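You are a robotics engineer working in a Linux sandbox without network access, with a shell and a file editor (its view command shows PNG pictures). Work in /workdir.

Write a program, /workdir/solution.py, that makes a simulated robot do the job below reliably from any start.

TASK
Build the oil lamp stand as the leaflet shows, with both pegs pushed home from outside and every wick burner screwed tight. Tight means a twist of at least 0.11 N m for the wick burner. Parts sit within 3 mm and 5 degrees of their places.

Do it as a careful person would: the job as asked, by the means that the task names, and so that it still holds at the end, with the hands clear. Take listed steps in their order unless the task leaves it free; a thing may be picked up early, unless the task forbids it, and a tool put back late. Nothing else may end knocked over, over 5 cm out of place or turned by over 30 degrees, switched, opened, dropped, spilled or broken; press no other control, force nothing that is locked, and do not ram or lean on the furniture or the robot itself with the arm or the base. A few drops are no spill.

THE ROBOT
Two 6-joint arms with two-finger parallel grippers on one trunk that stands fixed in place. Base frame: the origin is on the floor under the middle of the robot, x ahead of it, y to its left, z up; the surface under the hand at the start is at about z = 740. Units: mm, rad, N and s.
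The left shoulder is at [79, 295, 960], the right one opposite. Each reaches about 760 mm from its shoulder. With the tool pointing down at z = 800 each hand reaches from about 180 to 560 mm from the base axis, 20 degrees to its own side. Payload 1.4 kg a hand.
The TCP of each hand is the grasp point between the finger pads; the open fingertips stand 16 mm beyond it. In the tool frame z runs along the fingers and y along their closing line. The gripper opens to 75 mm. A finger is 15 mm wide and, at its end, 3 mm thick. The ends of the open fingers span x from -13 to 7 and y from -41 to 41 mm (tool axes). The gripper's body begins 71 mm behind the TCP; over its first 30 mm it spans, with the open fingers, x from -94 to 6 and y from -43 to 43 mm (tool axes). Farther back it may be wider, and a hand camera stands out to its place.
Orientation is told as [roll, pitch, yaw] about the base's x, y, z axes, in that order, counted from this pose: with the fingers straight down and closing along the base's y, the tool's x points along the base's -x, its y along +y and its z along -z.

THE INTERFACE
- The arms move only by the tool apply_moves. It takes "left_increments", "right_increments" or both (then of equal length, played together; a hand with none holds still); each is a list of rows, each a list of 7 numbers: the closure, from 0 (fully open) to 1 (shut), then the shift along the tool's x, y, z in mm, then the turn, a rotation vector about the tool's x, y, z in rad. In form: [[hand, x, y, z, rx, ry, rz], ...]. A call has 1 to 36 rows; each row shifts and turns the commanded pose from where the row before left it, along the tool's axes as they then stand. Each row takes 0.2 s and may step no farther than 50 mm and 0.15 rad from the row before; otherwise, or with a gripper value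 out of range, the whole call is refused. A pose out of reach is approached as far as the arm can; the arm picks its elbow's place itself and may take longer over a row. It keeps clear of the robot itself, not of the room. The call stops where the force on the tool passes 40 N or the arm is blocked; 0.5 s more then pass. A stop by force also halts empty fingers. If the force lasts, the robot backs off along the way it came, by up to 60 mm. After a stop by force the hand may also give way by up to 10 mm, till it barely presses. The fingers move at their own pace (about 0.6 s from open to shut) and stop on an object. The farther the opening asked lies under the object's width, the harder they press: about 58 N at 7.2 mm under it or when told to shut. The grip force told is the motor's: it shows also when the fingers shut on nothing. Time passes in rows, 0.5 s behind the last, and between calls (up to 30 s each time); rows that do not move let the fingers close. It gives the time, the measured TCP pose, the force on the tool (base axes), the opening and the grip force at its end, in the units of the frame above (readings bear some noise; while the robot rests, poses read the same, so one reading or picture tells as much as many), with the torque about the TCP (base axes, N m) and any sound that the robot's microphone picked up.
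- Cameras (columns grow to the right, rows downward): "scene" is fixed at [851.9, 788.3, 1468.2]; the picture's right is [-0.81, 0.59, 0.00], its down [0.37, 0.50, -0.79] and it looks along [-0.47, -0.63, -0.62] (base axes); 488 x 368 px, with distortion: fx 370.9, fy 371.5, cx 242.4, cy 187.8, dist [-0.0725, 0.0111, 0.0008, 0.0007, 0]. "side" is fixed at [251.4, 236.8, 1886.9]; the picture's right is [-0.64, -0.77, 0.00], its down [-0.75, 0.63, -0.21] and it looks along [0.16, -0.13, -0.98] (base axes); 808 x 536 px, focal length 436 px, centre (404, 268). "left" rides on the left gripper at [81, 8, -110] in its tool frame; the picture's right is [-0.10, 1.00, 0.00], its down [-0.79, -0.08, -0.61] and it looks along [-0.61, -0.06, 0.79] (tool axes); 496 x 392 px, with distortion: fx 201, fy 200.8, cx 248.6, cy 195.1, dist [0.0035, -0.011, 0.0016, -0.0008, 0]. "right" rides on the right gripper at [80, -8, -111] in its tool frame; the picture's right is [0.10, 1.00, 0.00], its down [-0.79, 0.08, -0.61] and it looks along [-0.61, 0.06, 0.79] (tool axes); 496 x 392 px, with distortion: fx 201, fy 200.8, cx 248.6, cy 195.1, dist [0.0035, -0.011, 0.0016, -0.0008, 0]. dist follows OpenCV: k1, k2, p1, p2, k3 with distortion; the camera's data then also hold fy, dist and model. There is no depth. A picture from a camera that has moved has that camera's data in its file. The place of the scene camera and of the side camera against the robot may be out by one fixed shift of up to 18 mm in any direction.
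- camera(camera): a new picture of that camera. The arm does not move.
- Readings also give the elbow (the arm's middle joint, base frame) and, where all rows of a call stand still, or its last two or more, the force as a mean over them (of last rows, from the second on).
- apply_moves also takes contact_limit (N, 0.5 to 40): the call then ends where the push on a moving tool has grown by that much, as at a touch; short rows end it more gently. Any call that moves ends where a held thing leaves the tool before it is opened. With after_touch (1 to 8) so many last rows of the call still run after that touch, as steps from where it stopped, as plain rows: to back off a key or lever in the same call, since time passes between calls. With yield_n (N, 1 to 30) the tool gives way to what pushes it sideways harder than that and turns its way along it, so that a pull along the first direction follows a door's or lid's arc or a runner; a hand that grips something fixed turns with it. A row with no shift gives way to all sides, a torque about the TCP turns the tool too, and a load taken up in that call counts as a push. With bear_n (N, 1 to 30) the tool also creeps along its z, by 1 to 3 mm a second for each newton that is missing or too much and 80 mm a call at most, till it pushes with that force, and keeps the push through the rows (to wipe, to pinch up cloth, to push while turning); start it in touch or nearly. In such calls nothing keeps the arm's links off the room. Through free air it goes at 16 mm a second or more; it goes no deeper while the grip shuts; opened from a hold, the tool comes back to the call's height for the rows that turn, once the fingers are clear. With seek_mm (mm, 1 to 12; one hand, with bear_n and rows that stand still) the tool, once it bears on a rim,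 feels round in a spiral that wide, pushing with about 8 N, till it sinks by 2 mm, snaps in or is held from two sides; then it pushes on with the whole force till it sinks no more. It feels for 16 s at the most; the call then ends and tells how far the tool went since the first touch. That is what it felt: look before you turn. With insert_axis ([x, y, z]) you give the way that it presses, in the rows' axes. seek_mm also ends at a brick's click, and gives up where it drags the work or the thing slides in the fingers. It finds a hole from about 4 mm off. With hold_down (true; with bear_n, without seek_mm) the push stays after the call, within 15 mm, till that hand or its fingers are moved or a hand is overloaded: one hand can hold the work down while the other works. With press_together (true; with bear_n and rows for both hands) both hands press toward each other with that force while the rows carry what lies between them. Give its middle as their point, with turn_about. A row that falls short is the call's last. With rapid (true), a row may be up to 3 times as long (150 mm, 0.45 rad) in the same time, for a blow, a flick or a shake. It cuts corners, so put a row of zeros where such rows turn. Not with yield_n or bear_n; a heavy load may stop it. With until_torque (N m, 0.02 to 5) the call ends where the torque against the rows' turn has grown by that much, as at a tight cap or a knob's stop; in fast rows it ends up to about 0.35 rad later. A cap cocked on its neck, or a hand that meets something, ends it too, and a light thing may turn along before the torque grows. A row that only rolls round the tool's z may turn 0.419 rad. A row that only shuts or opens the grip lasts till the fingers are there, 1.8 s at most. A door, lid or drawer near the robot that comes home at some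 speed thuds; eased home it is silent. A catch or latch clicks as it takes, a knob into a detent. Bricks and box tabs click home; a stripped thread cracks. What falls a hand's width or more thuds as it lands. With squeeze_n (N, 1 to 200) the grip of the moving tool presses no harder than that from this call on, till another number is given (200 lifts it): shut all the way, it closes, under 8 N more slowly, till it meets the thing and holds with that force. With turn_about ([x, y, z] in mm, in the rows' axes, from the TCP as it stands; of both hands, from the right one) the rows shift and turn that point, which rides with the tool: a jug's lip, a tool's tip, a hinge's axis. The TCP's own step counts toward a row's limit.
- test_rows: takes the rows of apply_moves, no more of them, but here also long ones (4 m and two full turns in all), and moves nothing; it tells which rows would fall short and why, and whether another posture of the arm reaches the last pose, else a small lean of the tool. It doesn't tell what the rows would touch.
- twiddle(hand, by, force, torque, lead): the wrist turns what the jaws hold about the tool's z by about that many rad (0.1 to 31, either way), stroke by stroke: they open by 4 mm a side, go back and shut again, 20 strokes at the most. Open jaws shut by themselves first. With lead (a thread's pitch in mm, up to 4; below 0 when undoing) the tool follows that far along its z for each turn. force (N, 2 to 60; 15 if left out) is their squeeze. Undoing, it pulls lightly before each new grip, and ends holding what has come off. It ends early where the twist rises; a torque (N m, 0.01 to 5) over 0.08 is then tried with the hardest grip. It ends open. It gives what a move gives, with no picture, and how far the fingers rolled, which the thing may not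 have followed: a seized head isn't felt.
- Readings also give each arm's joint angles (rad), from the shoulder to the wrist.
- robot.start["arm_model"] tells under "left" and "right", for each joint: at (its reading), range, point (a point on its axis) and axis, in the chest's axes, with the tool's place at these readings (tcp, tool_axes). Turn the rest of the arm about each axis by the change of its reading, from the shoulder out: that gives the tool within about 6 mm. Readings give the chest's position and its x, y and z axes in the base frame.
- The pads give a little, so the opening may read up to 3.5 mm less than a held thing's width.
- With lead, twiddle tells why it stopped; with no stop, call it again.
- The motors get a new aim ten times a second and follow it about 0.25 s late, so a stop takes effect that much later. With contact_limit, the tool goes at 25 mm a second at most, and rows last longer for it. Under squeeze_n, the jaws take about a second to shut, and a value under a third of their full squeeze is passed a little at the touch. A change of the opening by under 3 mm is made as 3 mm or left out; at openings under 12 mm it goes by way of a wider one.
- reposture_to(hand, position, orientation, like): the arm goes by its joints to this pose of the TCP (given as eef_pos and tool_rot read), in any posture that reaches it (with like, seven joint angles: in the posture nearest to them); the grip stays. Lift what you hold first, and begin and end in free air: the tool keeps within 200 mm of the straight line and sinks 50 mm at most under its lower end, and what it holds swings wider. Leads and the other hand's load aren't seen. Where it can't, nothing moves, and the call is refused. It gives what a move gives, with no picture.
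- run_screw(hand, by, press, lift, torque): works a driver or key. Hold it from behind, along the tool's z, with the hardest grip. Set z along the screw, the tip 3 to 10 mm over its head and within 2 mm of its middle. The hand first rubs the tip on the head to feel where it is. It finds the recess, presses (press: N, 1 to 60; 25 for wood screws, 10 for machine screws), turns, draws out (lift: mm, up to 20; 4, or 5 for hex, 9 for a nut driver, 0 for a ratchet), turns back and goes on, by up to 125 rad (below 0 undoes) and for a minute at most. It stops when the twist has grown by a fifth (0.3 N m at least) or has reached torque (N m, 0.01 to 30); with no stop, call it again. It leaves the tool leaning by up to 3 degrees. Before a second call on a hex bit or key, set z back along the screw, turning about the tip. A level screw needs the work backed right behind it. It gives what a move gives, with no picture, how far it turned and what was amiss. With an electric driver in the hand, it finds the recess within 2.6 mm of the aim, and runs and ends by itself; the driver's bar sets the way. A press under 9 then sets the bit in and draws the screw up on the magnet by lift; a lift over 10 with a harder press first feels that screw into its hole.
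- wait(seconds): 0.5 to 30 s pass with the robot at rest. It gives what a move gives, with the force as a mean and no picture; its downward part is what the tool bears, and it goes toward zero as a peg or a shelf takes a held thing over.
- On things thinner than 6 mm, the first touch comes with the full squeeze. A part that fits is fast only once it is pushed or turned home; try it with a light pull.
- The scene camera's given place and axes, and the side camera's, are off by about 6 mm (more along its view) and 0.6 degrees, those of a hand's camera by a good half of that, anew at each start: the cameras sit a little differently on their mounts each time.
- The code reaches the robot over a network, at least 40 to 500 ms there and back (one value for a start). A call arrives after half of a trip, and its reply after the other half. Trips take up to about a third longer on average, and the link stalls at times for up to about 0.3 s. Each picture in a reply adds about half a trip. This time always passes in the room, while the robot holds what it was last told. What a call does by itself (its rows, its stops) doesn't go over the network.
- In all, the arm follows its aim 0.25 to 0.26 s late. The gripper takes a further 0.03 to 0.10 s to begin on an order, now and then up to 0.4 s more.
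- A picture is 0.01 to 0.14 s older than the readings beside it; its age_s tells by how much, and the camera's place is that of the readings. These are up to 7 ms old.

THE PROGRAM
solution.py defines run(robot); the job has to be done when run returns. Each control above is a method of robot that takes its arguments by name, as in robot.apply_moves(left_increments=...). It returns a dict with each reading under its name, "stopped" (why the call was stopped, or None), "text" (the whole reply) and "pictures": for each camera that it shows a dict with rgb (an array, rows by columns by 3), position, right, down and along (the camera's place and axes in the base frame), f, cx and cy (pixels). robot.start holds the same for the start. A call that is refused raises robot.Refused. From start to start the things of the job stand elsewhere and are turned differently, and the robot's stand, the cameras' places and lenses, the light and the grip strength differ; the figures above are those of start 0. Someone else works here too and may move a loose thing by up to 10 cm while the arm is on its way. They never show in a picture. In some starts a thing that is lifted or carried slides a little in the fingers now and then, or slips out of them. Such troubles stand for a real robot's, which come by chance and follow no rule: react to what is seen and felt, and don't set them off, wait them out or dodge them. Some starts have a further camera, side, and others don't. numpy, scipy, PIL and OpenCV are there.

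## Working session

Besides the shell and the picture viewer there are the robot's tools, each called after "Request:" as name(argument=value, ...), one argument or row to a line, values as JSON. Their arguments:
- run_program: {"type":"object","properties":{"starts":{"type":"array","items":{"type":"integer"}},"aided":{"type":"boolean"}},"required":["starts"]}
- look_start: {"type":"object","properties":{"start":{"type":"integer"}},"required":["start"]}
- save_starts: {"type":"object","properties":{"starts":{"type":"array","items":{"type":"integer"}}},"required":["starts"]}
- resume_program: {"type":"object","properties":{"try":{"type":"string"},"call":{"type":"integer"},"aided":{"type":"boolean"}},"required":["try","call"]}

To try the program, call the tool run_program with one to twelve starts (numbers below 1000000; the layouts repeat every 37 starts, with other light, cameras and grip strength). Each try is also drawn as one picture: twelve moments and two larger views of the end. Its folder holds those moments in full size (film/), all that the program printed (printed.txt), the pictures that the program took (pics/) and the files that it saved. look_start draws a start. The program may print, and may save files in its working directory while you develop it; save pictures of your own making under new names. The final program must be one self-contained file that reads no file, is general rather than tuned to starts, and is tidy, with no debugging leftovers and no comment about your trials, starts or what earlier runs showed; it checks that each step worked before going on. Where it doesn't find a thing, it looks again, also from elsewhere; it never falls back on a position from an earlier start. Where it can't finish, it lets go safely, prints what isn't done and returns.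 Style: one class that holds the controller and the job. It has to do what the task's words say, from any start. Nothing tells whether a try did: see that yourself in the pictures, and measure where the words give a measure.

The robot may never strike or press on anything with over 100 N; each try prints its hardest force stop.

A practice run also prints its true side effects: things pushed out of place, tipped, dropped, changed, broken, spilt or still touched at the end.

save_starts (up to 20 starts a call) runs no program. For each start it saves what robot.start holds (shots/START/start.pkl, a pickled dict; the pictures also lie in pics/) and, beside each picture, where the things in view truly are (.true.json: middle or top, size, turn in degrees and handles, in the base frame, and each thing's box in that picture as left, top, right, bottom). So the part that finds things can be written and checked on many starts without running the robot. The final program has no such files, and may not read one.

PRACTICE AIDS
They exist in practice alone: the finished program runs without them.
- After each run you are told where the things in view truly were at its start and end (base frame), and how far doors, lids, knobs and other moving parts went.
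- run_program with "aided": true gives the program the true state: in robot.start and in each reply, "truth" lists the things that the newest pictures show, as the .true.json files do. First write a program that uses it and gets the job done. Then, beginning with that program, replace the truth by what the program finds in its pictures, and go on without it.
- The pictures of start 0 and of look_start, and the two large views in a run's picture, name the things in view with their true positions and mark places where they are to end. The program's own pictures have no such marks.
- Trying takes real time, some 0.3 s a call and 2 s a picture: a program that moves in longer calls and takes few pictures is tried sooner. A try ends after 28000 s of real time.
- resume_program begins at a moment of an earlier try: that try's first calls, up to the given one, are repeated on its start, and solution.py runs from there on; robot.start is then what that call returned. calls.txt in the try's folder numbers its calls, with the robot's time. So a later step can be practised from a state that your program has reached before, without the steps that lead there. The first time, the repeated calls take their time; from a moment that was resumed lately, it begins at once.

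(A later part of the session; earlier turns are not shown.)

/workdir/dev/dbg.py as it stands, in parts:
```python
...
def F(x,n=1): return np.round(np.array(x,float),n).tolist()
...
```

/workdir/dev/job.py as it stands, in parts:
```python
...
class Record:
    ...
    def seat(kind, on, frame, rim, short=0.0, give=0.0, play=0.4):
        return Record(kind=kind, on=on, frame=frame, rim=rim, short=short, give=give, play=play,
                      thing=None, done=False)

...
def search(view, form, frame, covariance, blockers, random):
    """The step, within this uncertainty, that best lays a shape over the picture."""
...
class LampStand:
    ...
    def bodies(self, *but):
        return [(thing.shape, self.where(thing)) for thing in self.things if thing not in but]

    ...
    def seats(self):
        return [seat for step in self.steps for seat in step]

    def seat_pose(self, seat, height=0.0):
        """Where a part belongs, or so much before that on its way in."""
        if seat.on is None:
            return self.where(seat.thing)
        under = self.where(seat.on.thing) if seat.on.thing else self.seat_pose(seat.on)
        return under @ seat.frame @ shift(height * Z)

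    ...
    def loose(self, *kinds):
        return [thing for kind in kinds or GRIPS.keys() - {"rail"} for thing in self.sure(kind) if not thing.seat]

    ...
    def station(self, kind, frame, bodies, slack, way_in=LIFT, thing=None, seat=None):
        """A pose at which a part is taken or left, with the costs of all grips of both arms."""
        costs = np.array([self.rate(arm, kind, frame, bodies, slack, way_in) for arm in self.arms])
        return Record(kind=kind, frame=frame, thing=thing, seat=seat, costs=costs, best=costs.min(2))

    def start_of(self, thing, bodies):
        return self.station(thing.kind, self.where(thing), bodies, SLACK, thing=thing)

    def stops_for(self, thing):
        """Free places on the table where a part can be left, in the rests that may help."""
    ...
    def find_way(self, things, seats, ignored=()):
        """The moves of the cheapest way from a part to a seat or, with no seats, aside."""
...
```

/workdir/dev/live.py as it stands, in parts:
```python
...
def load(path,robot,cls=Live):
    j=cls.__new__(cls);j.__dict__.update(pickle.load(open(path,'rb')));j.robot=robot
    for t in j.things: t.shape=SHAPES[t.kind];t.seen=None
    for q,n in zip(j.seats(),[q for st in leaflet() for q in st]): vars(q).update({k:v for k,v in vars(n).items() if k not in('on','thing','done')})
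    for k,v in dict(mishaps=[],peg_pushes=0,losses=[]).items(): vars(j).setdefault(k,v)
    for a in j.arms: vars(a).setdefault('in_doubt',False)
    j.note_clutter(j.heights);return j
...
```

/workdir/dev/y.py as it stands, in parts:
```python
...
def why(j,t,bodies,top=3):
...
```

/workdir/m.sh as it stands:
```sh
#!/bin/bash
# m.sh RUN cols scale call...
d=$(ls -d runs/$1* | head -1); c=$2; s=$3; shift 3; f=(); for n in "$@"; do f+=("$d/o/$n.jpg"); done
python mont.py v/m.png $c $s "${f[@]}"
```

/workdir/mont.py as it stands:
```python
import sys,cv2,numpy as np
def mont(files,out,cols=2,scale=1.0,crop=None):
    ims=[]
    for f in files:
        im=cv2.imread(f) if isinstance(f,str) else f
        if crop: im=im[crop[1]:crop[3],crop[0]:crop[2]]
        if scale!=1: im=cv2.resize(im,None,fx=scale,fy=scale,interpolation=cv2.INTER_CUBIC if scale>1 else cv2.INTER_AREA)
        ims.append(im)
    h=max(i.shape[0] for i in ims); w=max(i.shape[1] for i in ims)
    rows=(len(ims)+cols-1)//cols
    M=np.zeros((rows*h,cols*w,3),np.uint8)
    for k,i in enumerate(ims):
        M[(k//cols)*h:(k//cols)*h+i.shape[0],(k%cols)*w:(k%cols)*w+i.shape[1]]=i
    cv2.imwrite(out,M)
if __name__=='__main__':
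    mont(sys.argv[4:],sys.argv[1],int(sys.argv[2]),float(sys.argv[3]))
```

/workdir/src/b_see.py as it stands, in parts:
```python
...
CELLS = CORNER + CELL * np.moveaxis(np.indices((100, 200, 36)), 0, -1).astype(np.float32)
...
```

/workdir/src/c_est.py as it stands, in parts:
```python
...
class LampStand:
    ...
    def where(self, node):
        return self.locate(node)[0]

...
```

```bash
cd /workdir && grep -v "  relax\| CK " runs/033_start89/ev.txt | awk '$1>=165 && $1<=325' | grep -v "  look.*[0-9]/0  *$" | cut -c1-215 | sed 's/\.0,/,/g; s/\.0\]/]/g' | tail -75
```

```text
 165  292.2   rail [[-0.3, 0.7, 0.6], [-0.3, -0.6, -0.2]] 0.1 [[0.3, -0.7, 2.5], [0.4, 1.1, 3.1]]
 172  301.0   confirm rail [-0.4, 0.2, 0.6, 0.1, 0.1, -0.2] [-0.3, 0.2, 0.4, 0, 0.1, -0.2]
 172  301.0 MOVE peg[262, -49, 748] right -> seat [459, -150, 845] w 16 tilt 10 10
 181  324.0   shut [15.2] [16]
 182  324.0   look r carry_out>pick 4/0   load peg sup0.75 n37 col0.85 w0.66 step[0.2, 0.7, -0.3, -0.1, 0, -0]
 184  326.1   look r pick>check_load 4/0   load peg sup0.93 n39 col0.79 w0.93 step[0.3, 1.6, -1, -0.2, 0.1, -0.1]
 186  332.0   look r align>check_load 9/1   load peg sup0.81 n37 col0.94 w0.79 step[-0.1, 0.7, -0.7, -0.3, 0, 0]
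 188  339.1   wit None
 190  342.4   wit False sup0.57 n11 w0.69
 192  345.0   wit None
 194  352.8   look r align>witness 10/0   load peg sup0.90 n37 col0.94 w0.90 step[-0, 0.4, -0.5, -0.2, -0, 0]
 194  352.8   WITNESS peg [0, 0, 0.1, 0, 0.2, -0]
 196  354.6   look r align>check_load 7/1 ['yellow:0.57/0.27/0.45/b0.0']  load peg sup0.98 n36 col0.96 w0.97 step[-0, 0.4, -0.3, -0.2, 0, -0]
 199  357.4   look r align>check_load 7/1 ['yellow:0.60/0.29/0.49/b0.0']  load peg sup0.91 n36 col0.94 w0.90 step[-0, 0.2, -0.3, -0.2, 0, 0]
 201  361.4   tap rim 30 [-0.1, 0.3, 34.3] [0.1, 0.7, 17.2, -0.2, 0.1, -0.1] up 1
 202  361.4   look r enter>check_load 7/1   load peg sup0.84 n23 col0.74 w0.79 step[0, -0.1, 0, -0.1, 0, -0]
 203  363.5   sink 9 [-0.2, 1.2, 18, -0.3, 0.1, -0.2] [-0.2, 1.2, 9.7, -0.1, 0.4, -0.1] [-4.6, -1.4, -0.5]
 207  368.5   confirm peg [-0.9, 1, 10, -0.3, -0.1, -0.2] [-0.1, 0.3, 10.5, -0.8, -0.2, -0]
 207  368.5 MOVE peg[229, 0, 748] left -> seat [460, 190, 844] w 16 tilt 20 20
 216  390.5   shut [15.2] [16]
 217  390.5   look l carry_out>pick 6/1 ['burner:0.68/0.65/0.56/b0.0']  load peg sup0.55 n34 col0.72 w0.58 step[-0.6, -0.2, 0, 0, 0, -0.2]
 219  392.6   look l pick>check_load 6/1   load peg sup0.51 n33 col0.63 w0.38 step[-0.1, 0.1, 0, -0, 0, -0.1]
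 221  399.5   look l align>check_load 8/0   load peg sup0.45 n32 col0.79 w0.41 step[0.1, 0.2, 0.2, -0, 0, 0.1]
 223  407.6   wit False sup0.47 n12 w0.61
 225  410.6   wit False sup0.62 n14 w0.68
 227  416.0   wit None
 229  424.2   look l align>witness 8/1 ['peg:0.43/0.82/0.37/b0.0']  load peg sup0.43 n34 col0.82 w0.37 step[0.1, 0, 0.1, -0, -0, -0]
 230  424.2   look l witness>sight 8/1 ['peg:0.42/0.77/0.38/b0.0']  load peg sup0.42 n34 col0.77 w0.38 step[0.1, 0.1, 0.1, -0, -0, -0]
 230  424.2   WITNESS peg [-4.9, -0.1, 4.5, 0.1, 1.6, 0.1]
 235  429.8   look l align>check_load 9/0   load peg sup0.99 n31 col1.00 w0.97 step[-0.1, -0.5, -0.3, -0, -0, 0]
 237  431.4   look l align>check_load 9/0   load peg sup1.00 n30 col1.00 w1.00 step[-0, -0.2, -0.1, -0, -0.1, 0]
 238  434.2   tap rim 30 [0.3, 0.1, 34.6] [1.1, 1.6, 19.7, -0.2, -0.6, 0.3] up -1
 239  434.2   look l enter>check_load 9/0   load peg sup1.00 n21 col0.99 w1.00 step[-0, -0, 0, -0, 0.1, 0]
 240  436.5   sink 9 [0.9, 1, 21, -0.3, -0.5, 0.4] [2.8, 1.6, 14.1, -0.7, -1.4, 0.5] [-3.8, 1.9, -0.1]
 244  441.7   look l release>sight 9/1 ['chimney:0.67/1.00/0.54/b0.0'] 
 244  441.7   confirm peg [2.9, 1.2, 14.5, -0, -1.1, 0.9] [0.2, 0.3, 16.9, -0.7, -0.7, 0.5]
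 244  441.7 PUSH [[-0.1, 0.2, 10.5, -0.7, -0.3, 0], [0.2, 0.3, 16.9, -0.7, -0.7, 0.5]]
 253  454.6   look r advance>push_pegs 8/1 ['burner:0.65/0.39/0.61/b0.0'] 
 258  461.8   press [(4, 7.7), (4, 12.4)] [9.3, -2.1]
 260  464.8   press [(4, 7.6), (4, 0.5)] [1.6, -2.7]
 262  467.8   press [(4, 16.1), (4, 2.1)] [-14.4, -4.8]
 262  467.8   left -0.5
 269  485.2   look l push_pegs>peek 8/1 ['peg:0.28/0.73/0.21/b0.1'] 
 271  489.6   look l push_pegs>peek 6/1 ['peg:0.43/0.66/0.47/b0.1'] 
 276  504.1   pushed [[0, -0, -0.9, -0.1, -0.1, 0.1], [0, 0, 0, 0, 0, 0]]
 276  504.1 MOVE yellow[327, -260, 740] right -> seat [458, -27, 824] w 44 tilt 10 10
 284  521.3   shut [42.9] [44]
 285  521.3   look r carry_out>pick 7/0   load yellow sup0.68 n104 col0.54 w0.64 step[0.2, 0.1, 0.6, 0, 0, -0]
 287  523.5   look r pick>check_load 8/0   load yellow sup0.59 n104 col0.41 w0.54 step[0.1, 0, 0, 0, -0.1, -0]
 289  531.8   look r align>check_load 11/0   load yellow sup0.60 n105 col0.56 w0.54 step[0.1, 0.2, -0.1, 0.1, -0.1, -0]
 291  537.2   wit True sup1.00 n21 w1.00
 293  542.5   look r align>witness 11/0   load yellow sup0.57 n107 col0.50 w0.48 step[0.5, 0.2, -0.5, 2.5, -4.4, -0]
 293  542.5   WITNESS yellow [-0.2, -0.1, -3.5, -0, -3.6, 0]
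 299  550.8   SLID yellow [-0.2, -0, -3.1] 0.7
 299  550.8   look r align>check_load 9/0   load yellow sup0.70 n84 col0.43 w0.70 step[-0.1, -0.1, 0, -0.1, 0.1, -0]
 301  557.5   wit True sup0.94 n18 w0.94
 303  564.1   look r align>witness 9/0   load yellow sup0.86 n88 col0.48 w0.81 step[0.1, 0.1, 0.3, -0.2, 0.4, -0]
 303  564.1   WITNESS yellow [-0.3, 0, 0.5, 0, 3.2, -0]
 308  571.5   look r align>check_load 12/0   load yellow sup0.78 n106 col0.65 w0.75 step[0.6, 0.3, 0.1, 0.3, -0.4, 0]
 313  578.9   tap rim 12 [-0.1, 0.5, 14.6] [0.3, -0.1, 6.7, -0, -0.1, 0] up 0
 314  578.9   look r enter>check_load 10/0   load yellow sup0.78 n75 col0.41 w0.75 step[-0.1, -0, -0.2, -0, 0.1, 0]
 315  581.4   sink -3.0 [1.1, -0.1, 7.2, 0.1, -0, 0] [0.8, 0.5, -0.4, 0.1, 0.1, -0] [1.5, 0.5, 4.2]
 319  586.4   confirm yellow [0.7, 0.9, -0.5, -0, 0.1, 0] [0.4, 0.7, -0.2, -0.2, 0.1, 0]
 319  586.4 MOVE yellow[326, 468, 740] left -> seat [459, 69, 824] w 44 tilt 10 10
 322  598.5   look l check>sight 7/1 ['peg:0.18/0.68/0.29/b0.0'] 
 324  601.5   LOSE yellow[326, 467, 740] weed
 324  601.5   look l check>sight 5/2 ['peg:0.47/0.78/0.49/b0.0'] 
 324  601.5 SETBACK Setback the yellow is not where it was advance>carry_out>pick>approach>check
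 324  601.5 RECOVER
```

```bash
cd /workdir && ./m.sh 033_start89 3 0.62 217 239 244 253 269 271 && cp v/m.png v/m2.png; ls runs/033_start89/o | sort -n | awk -F. '$1>243 && $1<277' | tr '\n' ' '
```

```text
244.jpg 246.jpg 248.jpg 251.jpg 253.jpg 269.jpg 271.jpg 273.jpg 276.jpg 
```

View /workdir/v/m2.png

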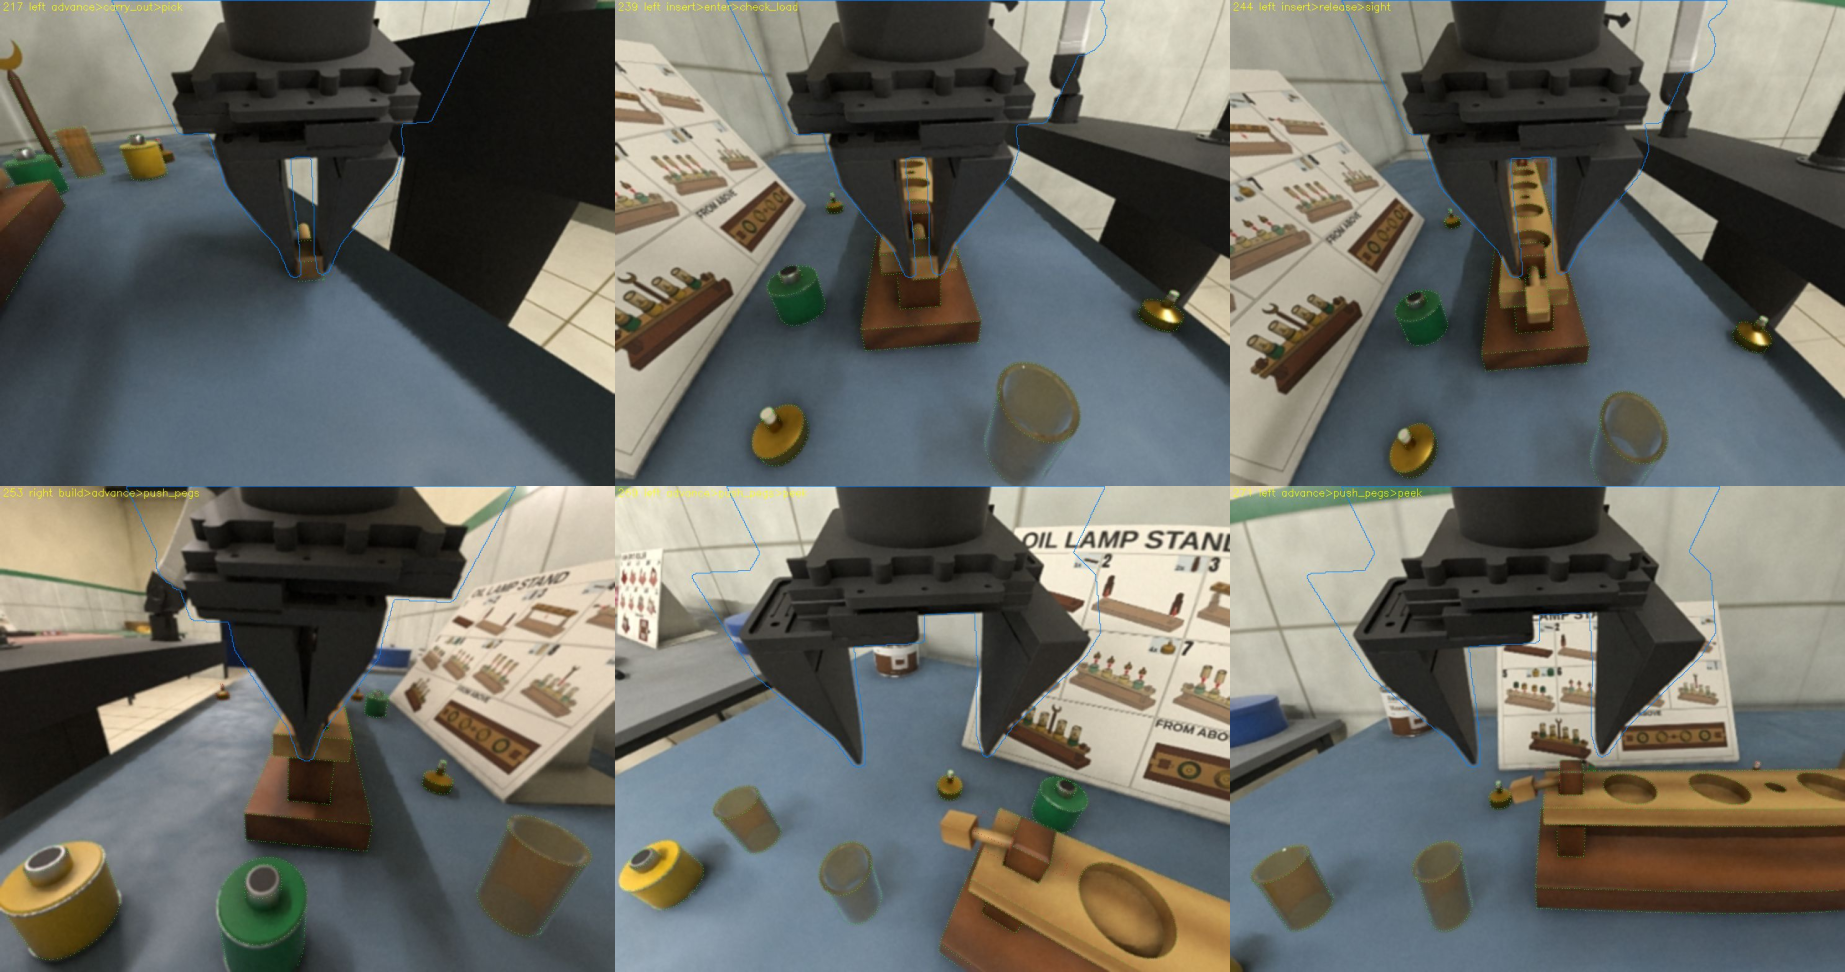

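```bash
cd /workdir && for s in 101 96 92 81 82 105; do echo == $s; awk '/MOVE peg/{p=1} /MOVE (yellow|green)/{p=0} p' runs/033_start$s/ev.txt | grep "tap rim 30\|sink\|confirm peg\|press\|left \|pushed" | grep -v MOVE | cut -c12-150 | sed 's/\.0,/,/g; s/\.0\]/]/g; s/  */ /g' | grep -v "sink 34"; done
```

```text
== 101
 tap rim 30 [0.5, -0.2, 33.8] [0.6, -1.8, 16.4, -0.2, 0.2, -0.1] up 1
 sink 9 [0.6, -1, 16.7, -0.3, 0.3, -0.1] [0.8, -0.6, 9.8, -0.1, 0.5, -0.2] [-3.4, -1.4, 0.1]
 confirm peg [0.1, -0.4, 10.4, -0.1, -0.4, -0.2] [0, -0.1, 10.4, 0.2, -0.3, -0.3]
 tap rim 30 [-0.2, -0.2, 33.5] [1.2, 0.3, 18.1, 0.3, -0.1, 0.2] up -1
 sink 9 [1.4, 0.8, 19.4, 0.2, -0.2, 0.2] [2, 0.6, 10.9, 0.4, -0.5, -0] [-3.9, 2.8, 0.1]
 confirm peg [2.7, 0.9, 11.4, 0.2, 0.1, 0.1] [0.3, 0.2, 12.8, -0.3, 0.5, -0]
 press [(4, 12.6), (4, 11.3)] [0.4, -1]
 press [(4, 0.6), (4, 0.0)] [-0.2, -1]
 press [(7, 0.6), (7, 0.6)] [-0.8, -1.6]
 left -1.2
 pushed [[-0.1, -0.4, -1, 0.3, -0.2, -0.1], [0, -0.1, -0, 0.2, 0.1, 0]]
== 96
 tap rim 30 [0.7, 0.5, 33.6] [0.3, 0.2, 15.3, -0.2, 0, 0.1] up -1
 sink 9 [0.3, -0.6, 14.5, -0.2, -0.1, 0.1] [0.3, 0.1, 9.4, -0.1, -0.1, 0.1] [-4.7, 1.9, -1]
 confirm peg [0.7, -0.1, 9, 0.3, 0.2, 0.2] [0.1, -0.1, 9.4, 0.4, 0.3, 0.2]
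 tap rim 30 [-0.8, -0.1, 33.9] [-0.3, 1.8, 17.1, 0.2, 0.1, -0.3] up 1
 sink 9 [-0.1, 1, 17, 0.2, 0.2, -0.1] [-0.1, 0.2, 10.5, 0.2, 0.3, -0] [-4.1, -2, -0.5]
 confirm peg [-0.4, 0.2, 10.2, 0.2, -0.1, -0] [-0, 0, 10.4, 0.1, -0.1, -0]
 press [(4, 8.5), (4, 10.9)] [0.5, -0.5]
 press [(4, 0.3), (4, 0.5)] [0.1, -1]
 press [(7, 0.7), (7, 0.1)] [-0.6, -1.1]
 left -0.8
 pushed [[0, -0.2, -0.1, 0.3, 0.1, 0.2], [-0.2, -0.3, -0.4, 0.3, -0.3, -0]]
== 92
 tap rim 30 [-1.4, 0.9, 34.6] [0, 0.6, 19, -0.2, 0.6, -0.5] up 1
 sink 9 [0.4, -0.4, 20.4, -0.4, 0.8, -0.3] [0.4, 0, 12, -0.8, 1.4, -0.3] [-7.7, -3.9, -1.8]
 confirm peg [-0.7, 0.2, 12.5, -0.7, 0, -0.3] [-0.1, 0.1, 12.9, -0.8, -0.1, -0.2]
 tap rim 30 [1.5, 0.1, 32.7] [-0.3, -0.4, 19.8, 0.1, -0.5, 0.1] up -1
 sink 9 [0.4, -0.4, 19.8, -0.2, -0.7, 0.2] [0.3, 0.2, 10, -0.1, -0.6, 0.6] [6.8, 2.5, -1.5]
 confirm peg [0.7, -0.1, 10.6, 0, 0.1, 0.6] [0.1, -0, 10.4, 0.1, 0.1, 0.6]
 press [(4, 10.3), (4, 13.2)] [-0.6, -0.5]
 press [(4, 0.3), (4, 0.0)] [-0.9, -0.5]
 press [(7, 0.2), (7, 0.0)] [-1.1, -0.5]
 left -0.8
 pushed [[0.1, -0.1, -1.3, 0.3, 0.2, 0.2], [-0.3, -0.4, -0.1, 0.4, -0.3, -0.2]]
== 81
 tap rim 30 [0.6, 0.2, 34.6] [0.6, -0.4, 15.7, 0, 0.1, -0.1] up 1
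 sink 9 [0.4, -0.1, 16.5, 0, 0.1, -0.2] [0.3, 0.8, 11, 0, 0.3, -0.1] [-5.6, -2.3, -0.5]
 confirm peg [-0.4, 1, 11.4, -0.5, -0.1, -0.1] [-0, 0.3, 11.6, -1.1, -0.2, 0.1]
 tap rim 30 [1.7, 0.9, 34.6] [-0, 0.6, 17.4, 0, -0.1, 0.3] up -1
 sink 9 [-0.1, -0.4, 19.2, -0.1, -0.3, 0.2] [-0.1, 0.7, 10.6, 0, -0.2, 0.3] [-3.7, 2.3, -0.1]
 confirm peg [0.6, 0.8, 10.4, -0.2, -0, 0.4] [0.1, 0.2, 10.7, -0.6, 0.1, 0.3]
 press [(4, 12.8), (4, 12.4)] [-2.2, -1.6]
 press [(4, 0.7), (4, 0.0)] [-2.9, -1.6]
 press [(7, 0.6), (7, -0.0)] [-3.5, -1.6]
 left -2.5
 pushed [[0.2, 0.1, -1.4, -0.2, 0.2, 0.2], [-0.1, -0.1, 0.2, -0.1, -0.1, -0]]
== 82
 tap rim 30 [0, -0.4, 34] [-0.5, 0.6, 17.3, 0.1, -0.4, 0.2] up -1
 sink 9 [-0.7, -0.8, 18.3, 0.1, -0.4, 0.2] [-0.8, 0.7, 9.2, 0.2, -0.3, 0.3] [2.1, 0.8, -1.8]
 confirm peg [-1, -0.3, 10, 0.6, -0.1, 0.4] [-0.1, -0.1, 10.5, 0.7, -0.3, 0.5]
== 105
 tap rim 30 [-0.6, 0.1, 34.5] [0.1, 0.5, 18.8, -0.1, 0.2, -0.1] up 1
 sink 9 [0.8, 0.5, 19.2, -0.1, 0, -0.1] [0.5, 0.3, 11.4, -0, 0.1, -0.2] [-7.9, -2.3, -1]
 confirm peg [0, 0.2, 11.3, 0, -0.4, -0.2] [-0, 0.1, 11.4, -0.1, -0.3, -0.2]
 tap rim 30 [0.7, 0.6, 35.4] [0.7, -0.8, 16.8, 0.2, -0, -0.2] up -1
 sink 9 [0.8, 0.5, 18.3, 0.1, -0, 0] [1.6, -1.1, 10.7, -0.1, -0.2, -0.1] [-3.3, 1.5, -1]
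 confirm peg [1.5, 0.1, 13.2, -0.4, 0.1, 0] [0.1, 0, 14.2, -0.3, 0.1, 0]
 press [(4, 3.6), (4, 12.0)] [11.1, 0.2]
 press [(4, 0.0), (4, 0.7)] [11.1, -0.5]
 press [(7, 12.1), (7, 2.2)] [-1, -2.7]
 press [(7, 1.1), (7, 0.1)] [-2.1, -2.9]
 left -2.5
 pushed [[0.1, -0.1, -0.9, 0.2, 0.2, -0.1], [-0.1, -0.3, 0.1, 0.5, -0.1, -0]]
```

```bash
cd /workdir && awk '/MOVE finial/{p=1} p' runs/033_start96/ev.txt | grep -v "relax\| CK " | cut -c1-200 | sed 's/\.0,/,/g; s/\.0\]/]/g; s/  */ /g' | tail -22; for s in 101 92 81 89 105; do grep "confirm finial" runs/033_start$s/ev.txt; done
```

```text
1169 2740.7 MOVE finial[228, -372, 747] right -> seat [409, 20, 825] w 14 tilt 0 90
1173 2753.2 look r check>sight 1/0 
1175 2756.6 look r check>sight 1/0 
1177 2760.0 look r check>sight 1/0 
1180 2765.4 shut [12.8] [14]
1181 2765.4 look r carry_out>pick 1/0 load finial sup0.87 n103 col0.98 w0.58 step[0.5, -0.9, 0.7, 0.1, 0, -0.2]
1183 2768.0 look r pick>check_load 1/0 load finial sup0.77 n103 col0.98 w0.46 step[0, -0, -0, 0, 0, -0]
1187 2783.7 look r align>check_load 5/0 load finial sup0.88 n103 col0.94 w0.54 step[0.2, 0, -0, 0, -0.1, -0]
1189 2789.3 wit True sup0.52 n115 w0.41
1191 2795.0 wit True sup0.67 n49 w0.47
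1193 2799.9 look r align>witness 5/0 load finial sup0.88 n101 col0.94 w0.61 step[0.6, 0, 2.1, 0, -0.1, -0]
1193 2799.9 WITNESS finial [0, -0, -0.7, 0.1, -0.1, 0]
1200 2808.5 look r align>check_load 6/0 load finial sup0.90 n101 col0.92 w0.66 step[0.3, 0, -0, 0, -0.1, -0]
1205 2814.6 look r align>check_load 6/0 load finial sup0.90 n101 col0.92 w0.65 step[0.3, 0, -0, 0, -0.1, -0]
1206 2817.7 tap rim 12 [-0.5, 0.5, 16.3] [1.2, -0.4, 7.7, -0, -0.3, 0.2] up 0
1207 2817.7 look r enter>check_load 9/1 ['chimney:0.40/1.00/0.34/b0.0'] load finial sup0.90 n89 col0.94 w0.53 step[0.1, 0, -0, 0, -0, -0]
1208 2820.9 sink -3.0 [0.5, -0.4, 8.2, -0.1, 0, 0.1] [1.9, 0.2, -0.4, -0.3, -0.4, -0] [-0.9, -1, 3]
1212 2826.6 look r release>sight 10/1 ['chimney:0.37/0.99/0.32/b0.0'] 
1212 2826.6 confirm finial [0.7, -0.1, -0.8, 0.5, 0.1, -0.2] [0.5, -0.2, -0.2, 0.3, 0.1, -0.3]
1214 2841.2 END []
1328 2981.4   confirm finial [1.0, -0.4, 0.3, 0.7, -0.5, -1.4] [0.0, -0.3, 0.0, 0.6, -0.1, -1.3]
1703 3450.8   confirm finial [0.7, -1.5, -0.1, -0.1, 0.8, -0.8] [-0.0, -0.4, -0.0, 0.1, 0.0, -1.1]
1269 2555.9   confirm finial [0.4, -0.0, 0.6, 0.6, -0.3, -1.4] [-0.0, -0.2, 0.1, 0.4, -0.1, -1.3]
1356 2837.1   confirm finial [-0.6, -0.3, 1.0, 0.4, -0.6, -0.4] [-0.1, -0.3, 0.1, 0.4, -0.1, -0.2]
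1542 3265.4   confirm finial [-0.1, -0.7, -0.1, -0.8, -0.3, 0.1] [-0.3, -0.0, 0.1, -0.1, -0.1, -0.0]
```

```bash
cd /workdir && grep -v "relax\| CK \|  look" runs/033_start100/ev.txt | cut -c1-170 | sed 's/\.0,/,/g; s/\.0\]/]/g; s/  */ /g' | awk '/RAIL/{n++} n<4' | grep -v "tap\|sink\|wit\|WIT" | tail -32; ls runs/033_start100/o | sort -n | awk -F. '$1>165 && $1<240' | tr '\n' ' '
```

```text
 36 68.0 map 0 161 0
 36 68.0 survey 19 missing []
 36 68.0 err [2.6, 6.3, 0.5, 2.9, 2.6, 2.7, 2.2, 1.1, 1.9, 1.7, 2.1, 2.8, 5.6, 2.2, 2.2, 2.2]
 36 68.0 RESCUE
 36 68.0 MOVE yellow[713, -34, 740] right -> stop [385, -510, 740] w 18 tilt 56 56
 46 108.2 shut [16.8] [18]
 66 141.8 MOVE post[716, 396, 740] left -> seat [547, 181, 748] w 24 tilt 45 45
 78 170.8 SETBACK Setback the hand does not get to the post advance>carry_out>pick>approach
 78 170.8 RECOVER
 82 178.3 missing []
 82 178.3 MOVE post[715, 395, 740] left -> seat [547, 181, 748] w 24 tilt 45 45
 91 196.7 shut [23.4] [24]
 119 244.5 confirm post [0.3, -0.1, 0.6, 0, -0.2, 0.1] [0.1, -0.1, 0.2, 0, -0.1, -0.2]
 119 244.5 MOVE post[709, -98, 740] left -> seat [589, -173, 748] w 22 tilt 70 70
 128 268.9 shut [21.4] [22]
 161 318.5 press [(6, -0.8)] []
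 166 328.2 confirm post [-2.4, 1, 0.6, 0.1, 1.2, -1.3] [-0.2, 0.4, 0.2, -0, 0.1, -0.5]
 166 328.2 RAIL
 181 362.0 shut [55.8, 30.4] [56, 36]
 181 362.0 SETBACK Setback the fingers missed the rail advance>fit_rail>shut_on
 181 362.0 RECOVER
 189 374.4 missing []
 189 374.4 RAIL
 208 414.1 shut [55.8, 30.4] [56, 36]
 208 414.1 SETBACK Setback the fingers missed the rail advance>fit_rail>shut_on
 208 414.1 RECOVER
 215 425.5 missing []
 215 425.5 RAIL
 233 469.4 shut [55.8, 30.7] [56, 36]
 233 469.4 SETBACK Setback the fingers missed the rail advance>fit_rail>shut_on
 233 469.4 RECOVER
 239 480.0 missing []
166.jpg 168.jpg 170.jpg 172.jpg 175.jpg 177.jpg 179.jpg 192.jpg 194.jpg 196.jpg 200.jpg 202.jpg 204.jpg 218.jpg 220.jpg 222.jpg 225.jpg 227.jpg 229.jpg 
```

```bash
cd /workdir && ./m.sh 033_start100 2 0.7 177 179 && cp v/m.png v/m2.png; grep "look" runs/033_start100/ev.txt | awk '$1>165 && $1<182' | cut -c1-150
```

```text
 166  328.2   look l release>sight 7/0  
 168  337.7   look l check>sight 8/0  
 170  340.7   look l check>sight 7/0  
 172  343.4   look l check>sight 5/0  
 175  352.1   look r check>sight 10/0  
 177  354.9   look r check>sight 8/0  
 179  357.8   look r check>sight 7/0  
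```

View /workdir/v/m2.png

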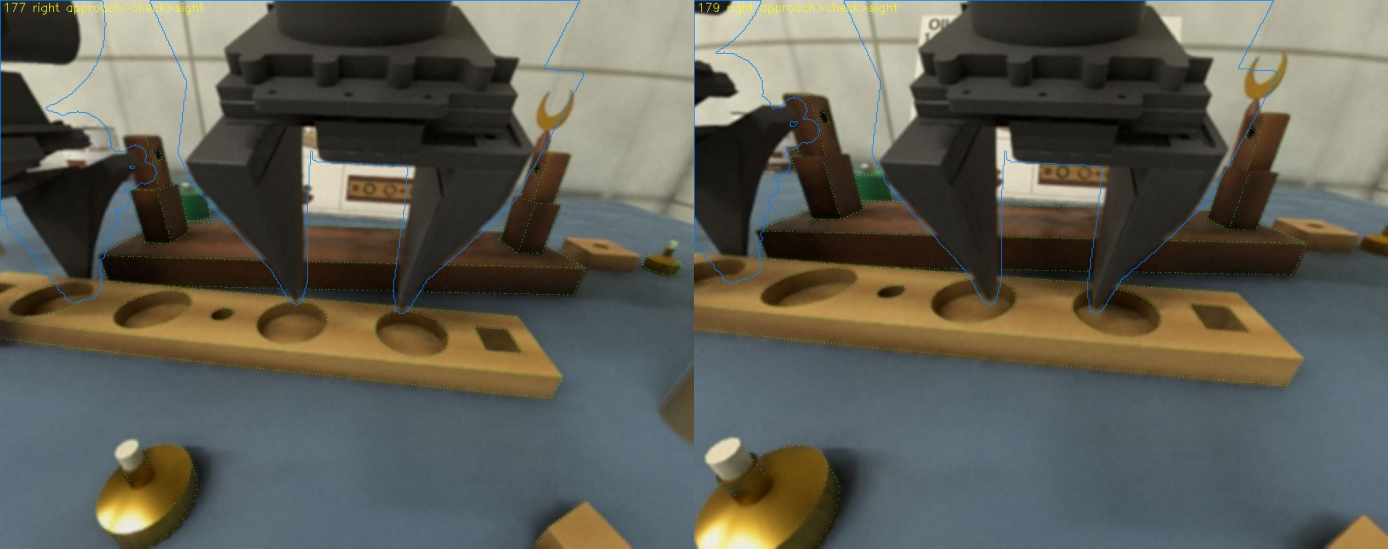

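```bash
cd /workdir && grep -v "relax\| CK \|  look" runs/033_start82/ev.txt | cut -c1-150 | sed 's/\.0,/,/g; s/\.0\]/]/g; s/  */ /g' | grep -v "tap\|sink\|wit\|WIT\| rail \[\[" | head -32; ls runs/033_start82/ck_* | sort -t_ -k3 -n | head -9 | tr '\n' ' '
cat > dev/y3.py <<'EOF'
from y import *
import live,glob
j=live.load(glob.glob(f'/workdir/runs/{sys.argv[1]}/ck_{sys.argv[2]}_*')[0],None,LampStand)
for t in j.loose(sys.argv[3]):
    print(t.kind,F(j.where(t)[:3,3]),F(j.where(t)[:3,2],2));why(j,t,j.bodies(t),4)
    st=j.start_of(t,j.bodies(t));print(np.round(st.best.min(1),1))
    st=j.start_of(t,j.bodies(*j.loose()));print(np.round(st.best.min(1),1))
print([(t.kind,F(j.where(t)[:2,3],0)) for t in j.things if j.where(t)[0,3]<300])
EOF
```

```text
 35 14.9 LOSE green[456, -346, 740] weed
 35 18.8 LOSE chimney[602, -2, 759] weed
 35 42.0 LOSE post[394, -272, 740] weed
 35 42.0 LOSE chimney[542, -182, 740] weed
 35 18.8 LOSE chimney[848, -586, 759] weed
 35 18.8 LOSE chimney[616, 18, 759] weed
 35 47.8 LOSE chimney[616, 3, 759] weed
 35 52.5 LOSE chimney[625, 79, 759] weed
 35 68.8 map 0 140 4
 42 104.4 LOSE chimney[858, -585, 759] weed
 42 104.4 LOSE chimney[617, 6, 759] weed
 47 119.0 survey 19 missing []
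 47 119.0 err [3.1, 4.9, 1.4, 2.2, 1, 1, 2, 1.7, 4.4, 2, 3.1, 1, 2.1, 1.4, 1.7, 1.6]
 47 119.0 MOVE post[410, -276, 740] right -> seat [397, -66, 748] w 24 tilt 10 10
 58 145.1 shut [23.3] [24]
 74 179.9 press [(6, -0.8)] []
 77 184.6 press [(11, -0.7)] []
 82 191.5 confirm post [0.1, 0.3, 0.4, -0.7, -0, -0.2] [0.1, 0.2, -0.1, -0.2, 0, -0.3]
 82 191.5 MOVE post[499, 65, 740] left -> seat [398, 290, 748] w 36 tilt 20 20
 89 214.1 shut [35.4] [36]
 112 256.6 SLID post [-0, 0, -1.9] 0.75
 136 318.4 feel [-0.6, -1.5, 24.1, -0.4, 0, -0.1] [4.7, -5, 24, -0.7, -0.4, -0.2]
 159 358.4 press [(6, -0.1)] []
 162 363.1 press [(11, 0.4)] []
 167 370.2 confirm post [-0.7, -0.1, 0.9, 0.3, 0.2, 0.4] [0.1, -0.2, 0.2, 0.2, 0.1, 0.5]
 167 370.2 RAIL
 184 410.4 shut [55.9, 55.9] [56, 56]
 222 454.2 confirm rail [0.7, 0.4, 0.5, -0.2, 0.1, -0] [0.5, 0.3, 0.3, -0.1, 0.1, -0]
 222 454.2 MOVE peg[170, 2, 748] left -> stop [352, 507, 748] w 52 tilt 30 30
 229 485.0 shut [50.8] [52]
 244 513.6 MOVE peg[353, 507, 749] left -> seat [398, 283, 845] w 16 tilt 10 10
 253 531.9 shut [15.2] [16]
runs/033_start82/ck_47_119.00.pkl runs/033_start82/ck_82_191.50.pkl runs/033_start82/ck_167_370.20.pkl runs/033_start82/ck_222_454.20.pkl runs/033_start82/ck_244_513.60.pkl runs/033_start82/ck_283_587.10.pkl runs/033_start82/ck_312_677.20.pkl runs/033_start82/ck_321_703.60.pkl runs/033_start82/ck_328_728.00.pkl 
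```

```bash
cd /workdir && ./py dev/y3.py 033_start82 283 peg; grep -v "relax\| CK \|  look" runs/033_start82/ev.txt | cut -c1-150 | sed 's/\.0,/,/g; s/\.0\]/]/g; s/  */ /g' | awk '$1>=283 && $1<=330' | head -20
```

```text
peg [169.7, 171.9, 748.0] [0.09, 1.0, -0.0]
  left reach by stage [570 542 519 569] all 497
  right reach by stage [185 167 146 196] all 146
    ((3.6, 'table', 0, 0, [180, 226, 742]), 'l', 52, [-0.34, 0.03, -0.94], [-0.9, 0.1, 0.3], [0.44, 0.56, 2.3, 0.73, 1.44, 0.3])
    ((2.7, 'trunk', 3, 0, [167, 161, 794]), 'l', 52, [-0.17, 0.01, -0.98], [-1, 0.1, 0.2], [0.48, 0.4, 2.46, 0.56, 1.49, 0.36])
    ((2.1, 'table', 0, 0, [184, 226, 740]), 'l', 52, [-0.17, 0.01, -0.98], [-1, 0.1, 0.2], [0.48, 0.42, 2.45, 0.56, 1.49, 0.35])
    ((1.1, 'table', 0, 0, [182, 226, 739]), 'l', 52, [-0.34, 0.03, -0.94], [-0.9, 0.1, 0.3], [0.44, 0.57, 2.29, 0.73, 1.44, 0.3])
[7.4 inf]
[7.4 inf]
[('chimney', [212.0, -110.0]), ('burner', [178.0, 363.0]), ('burner', [259.0, 446.0]), ('chimney', [217.0, 293.0]), ('burner', [191.0, 115.0]), ('peg', [170.0, 172.0])]
 283 587.1 confirm peg [-1, -0.3, 10, 0.6, -0.1, 0.4] [-0.1, -0.1, 10.5, 0.7, -0.3, 0.5]
 283 587.1 SETBACK Setback no grip reaches the peg advance>next_move
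 283 587.1 RECOVER
 300 639.4 LOSE peg[170, 172, 748] weed
 312 677.2 missing ['peg']
 312 677.2 SETBACK Setback the peg is not found advance
 312 677.2 RECOVER
 321 703.6 missing []
 321 703.6 SETBACK Setback no grip reaches the peg advance>next_move
 321 703.6 RECOVER
 328 728.0 missing []
 328 728.0 SETBACK Setback no grip reaches the peg advance>next_move
 328 728.0 RECOVER
```

```bash
cd /workdir && cat > dev/y4.py <<'EOF'
from y import *
import live,glob
j=live.load(glob.glob(f'/workdir/runs/033_start82/ck_283_*')[0],None,LampStand)
things=j.loose('peg');seats=[s for s in j.steps[3] if not s.thing];seat=seats[0]
movable=[t for t in j.loose() if t not in things and np.isfinite(j.start_of(t,j.bodies(t)).best.min())]
print('unmovable',[(t.kind,F(j.where(t)[:2,3],0)) for t in j.loose() if t not in movable])
for ign in ((),movable,j.loose()):
    e=j.station('peg',j.seat_pose(seat,seat.short),j.bodies(*ign),5,(seat.rim+8)*j.seat_pose(seat)[:3,2],seat=seat);print(np.round(e.best.min(1),1))
st=j.stops_for(things[0]);print(len(st),[(F(s.frame[:2,3],0),F(s.best.min(1))) for s in st[::5]])
print(j.find_way(things,seats,movable))
for t in j.loose('finial'): why(j,t,j.bodies(t),3)
print(j.heights.max(),[(F(CELLS[i,k,0,:2],0),int(j.heights[i,k])) for i,k in np.argwhere(j.heights>0)[::1] if CELLS[i,k,0,0]<560 and CELLS[i,k,0,0]>250 and -330<CELLS[i,k,0,1]<-50][::6])
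EOF
./py dev/y4.py; sed -n 268,303p src/b_see.py
```

```text
unmovable [('peg', [170.0, 172.0])]
[inf inf]
[1.4 1.5]
[1.4 1.5]
64 [([269.0, -390.0], [inf, 1.3]), ([313.0, -372.0], [inf, 1.7]), ([295.0, -206.0], [2.5, 2.3]), ([277.0, -162.0], [3.0, 2.4]), ([291.0, 180.0], [5.1, 5.1]), ([232.0, -3.0], [2.7, 1.9]), ([250.0, 41.0], [2.0, 1.9]), ([463.0, -498.0], [inf, 1.4]), ([329.0, 525.0], [1.5, inf]), ([373.0, 543.0], [1.4, inf]), ([400.0, -356.0], [inf, 3.6]), ([382.0, -312.0], [inf, 3.1]), ([321.0, 300.0], [6.7, 7.3])]
[<job.Record object at 0x7f15350b9da0>, <job.Record object at 0x7f15350bba10>]
  left reach by stage [147 138 135 149] all 129
  right reach by stage [207 200 196 207] all 180
    ((44, 'clutter', 0, 55, [219, -276, 1187]), 'r', 14, [0.02, 0.34, -0.94], [0.1, 0.9, 0.3], [0.15, 0.53, 1.84, 0.68, 1.25, 1.86])
    ((44, 'clutter', 0, 55, [216, -287, 1189]), 'r', 14, [0.03, 0.5, -0.87], [0.1, 0.9, 0.5], [0.08, 0.51, 1.86, 0.67, 1.07, 1.8])
    ((44, 'clutter', 0, 55, [214, -293, 1191]), 'r', 14, [0.05, 0.9, -0.42], [-0, -0.4, -0.9], [0.04, 0.5, 1.96, 0.43, 0.46, -1.25])
288.0 [([456.0, -264.0], 32), ([456.0, -216.0], 32), ([464.0, -224.0], 48), ([472.0, -232.0], 56), ([480.0, -240.0], 48), ([488.0, -248.0], 56), ([496.0, -256.0], 40), ([504.0, -264.0], 32), ([504.0, -216.0], 32), ([512.0, -224.0], 24)]


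# ---------------------------------------------------------------- what else stands on the table

CELL, CORNER = 8.0, np.array([120, -800, TABLE])
CELLS = CORNER + CELL * np.moveaxis(np.indices((100, 200, 36)), 0, -1).astype(np.float32)


def carve(views, bodies):
    """Which cells show table, and how high something unknown can stand on each of them."""
    free = np.zeros(CELLS.shape[:3], bool)
    lit, foreign, top = np.zeros((3, *CELLS.shape[:2]), np.uint8)
    for view in views:
        known = widened(silhouette(view, bodies), 3) | view.covered
        cloth = cv2.erode(view.cloth & (1 - view.covered), np.ones((3, 3), np.uint8))
        classes = cloth * (1 + view.bright) + 3 * (1 - (view.cloth | known))
        pixels = np.float32(project(view, CELLS.reshape(len(CELLS), -1, 3)))
        seen = cv2.remap(classes, pixels, None, cv2.INTER_NEAREST).reshape(free.shape)
        seen *= depth(view, CELLS) > 30
        free |= (seen == 1) | (seen == 2)
        lit += seen[..., 0] == 2
        foreign += seen[..., 0] == 3
    labels = ndimage.label(ndimage.binary_opening(free[..., 0], iterations=2))[0]
    widest = np.argwhere((labels == np.bincount(labels[labels > 0]).argmax())
                         & ndimage.binary_opening(lit, iterations=2))
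    fill(top, cv2.convexHull(widest[:, ::-1].copy())[:, 0])
    heights = np.where(free.any(2), free.argmax(2), free.shape[2]) * CELL
    unknown = (foreign >= 2) & (heights > 0) & ndimage.binary_erosion(top, iterations=3)
    return top, heights * ndimage.binary_opening(unknown, np.ones((3, 3)))


def sample(grid, points):
    cells = ((points - CORNER) / CELL).T[:grid.ndim]
    return ndimage.map_coordinates(grid, cells, order=1, cval=99)
```

```bash
cd /workdir && cat > dev/stat.py <<'EOF'
import sys,glob,re,collections,numpy as np
for pat in sys.argv[1:]:
    S=collections.defaultdict(list);W=collections.defaultdict(list);C=collections.defaultdict(list)
    for d in sorted(glob.glob(f'/workdir/runs/{pat}*')):
        k=None;n=0;last=None;w=[]
        for l in open(d+'/ev.txt'):
            m=re.search(r'MOVE (\w+)',l)
            if m: k=m.group(1).replace('green','lamp').replace('yellow','lamp');n=0
            if 'tap rim' in l: n+=1
            if ' confirm ' in l and 'rail' not in l and 'look' not in l: S[k].append(n)
            if '  wit ' in l: w.append('True' in l and float(l.split('sup')[1][:4])>.6)
            if 'WITNESS' in l:
                W[k].append((len(w),any(w)));w=[];v=eval(l[l.index('['):]);C[k].append(v)
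    print(pat)
    for k in S:
        c=np.abs(np.array(C[k] or [[0]*6]))
        print(' ',k,'taps',sorted(S[k])[-8:],'first %.2f mean %.2f n%d'%(np.mean(np.array(S[k])==1),np.mean(S[k]),len(S[k])),'| wit',len(W[k]),'ok %.2f'%np.mean([x[1] for x in W[k]] or [0]),'corr50/90',np.percentile(c[:,[0,2,4]],[50,90],0).round(1).tolist())
EOF
./py dev/stat.py 030 033; grep -c SLID runs/033*/ev.txt; grep -h "slipped\|not where" runs/033*/ev.txt | cut -c1-120
```

```text
030
  post taps [1, 1, 1, 2, 2, 2, 2, 3] first 0.38 mean 1.75 n8 | wit 0 ok 0.00 corr50/90 [[0.0, 0.0, 0.0], [0.0, 0.0, 0.0]]
  peg taps [1, 1, 1, 1, 1, 1, 1, 2] first 0.88 mean 1.12 n8 | wit 0 ok 0.00 corr50/90 [[0.0, 0.0, 0.0], [0.0, 0.0, 0.0]]
  lamp taps [1, 1, 1, 1, 2, 2, 2, 2] first 0.73 mean 1.27 n15 | wit 0 ok 0.00 corr50/90 [[0.0, 0.0, 0.0], [0.0, 0.0, 0.0]]
  burner taps [1, 1, 1, 1, 1, 1, 1, 2] first 0.91 mean 1.09 n11 | wit 0 ok 0.00 corr50/90 [[0.0, 0.0, 0.0], [0.0, 0.0, 0.0]]
  chimney taps [1, 1, 1, 1, 1, 1, 1, 1] first 1.00 mean 1.00 n11 | wit 0 ok 0.00 corr50/90 [[0.0, 0.0, 0.0], [0.0, 0.0, 0.0]]
  finial taps [1] first 1.00 mean 1.00 n1 | wit 0 ok 0.00 corr50/90 [[0.0, 0.0, 0.0], [0.0, 0.0, 0.0]]
033
  post taps [1, 1, 1, 2, 2, 2, 2, 3] first 0.69 mean 1.38 n16 | wit 19 ok 0.95 corr50/90 [[0.7, 0.5, 0.6], [2.0, 2.5, 1.0]]
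  peg taps [1, 1, 1, 1, 1, 1, 1, 1] first 1.00 mean 1.00 n13 | wit 14 ok 0.14 corr50/90 [[0.0, 0.1, 0.0], [2.1, 1.6, 1.7]]
  lamp taps [1, 1, 1, 2, 2, 2, 3, 4] first 0.79 mean 1.33 n24 | wit 37 ok 0.86 corr50/90 [[0.6, 2.0, 0.8], [1.7, 4.2, 3.3]]
  burner taps [1, 1, 1, 1, 1, 1, 2, 2] first 0.92 mean 1.08 n24 | wit 24 ok 0.00 corr50/90 [[0.0, 0.0, 0.0], [0.0, 0.0, 0.1]]
  chimney taps [1, 1, 1, 1, 2, 2, 2, 2] first 0.83 mean 1.17 n24 | wit 26 ok 1.00 corr50/90 [[0.4, 0.6, 1.8], [1.4, 1.4, 3.8]]
  finial taps [1, 1, 1, 4, 4, 8] first 0.50 mean 3.17 n6 | wit 10 ok 1.00 corr50/90 [[1.0, 1.2, 0.3], [1.8, 2.4, 1.0]]
runs/033_start100/ev.txt:0
runs/033_start101/ev.txt:3
runs/033_start105/ev.txt:3
runs/033_start81/ev.txt:4
runs/033_start82/ev.txt:1
runs/033_start89/ev.txt:1
runs/033_start92/ev.txt:2
runs/033_start96/ev.txt:4
 324  601.5 SETBACK Setback the yellow is not where it was advance>carry_out>pick>approach>check
 997 2368.8 SETBACK Setback the chimney is not where it was advance>carry_out>pick>approach>check
```

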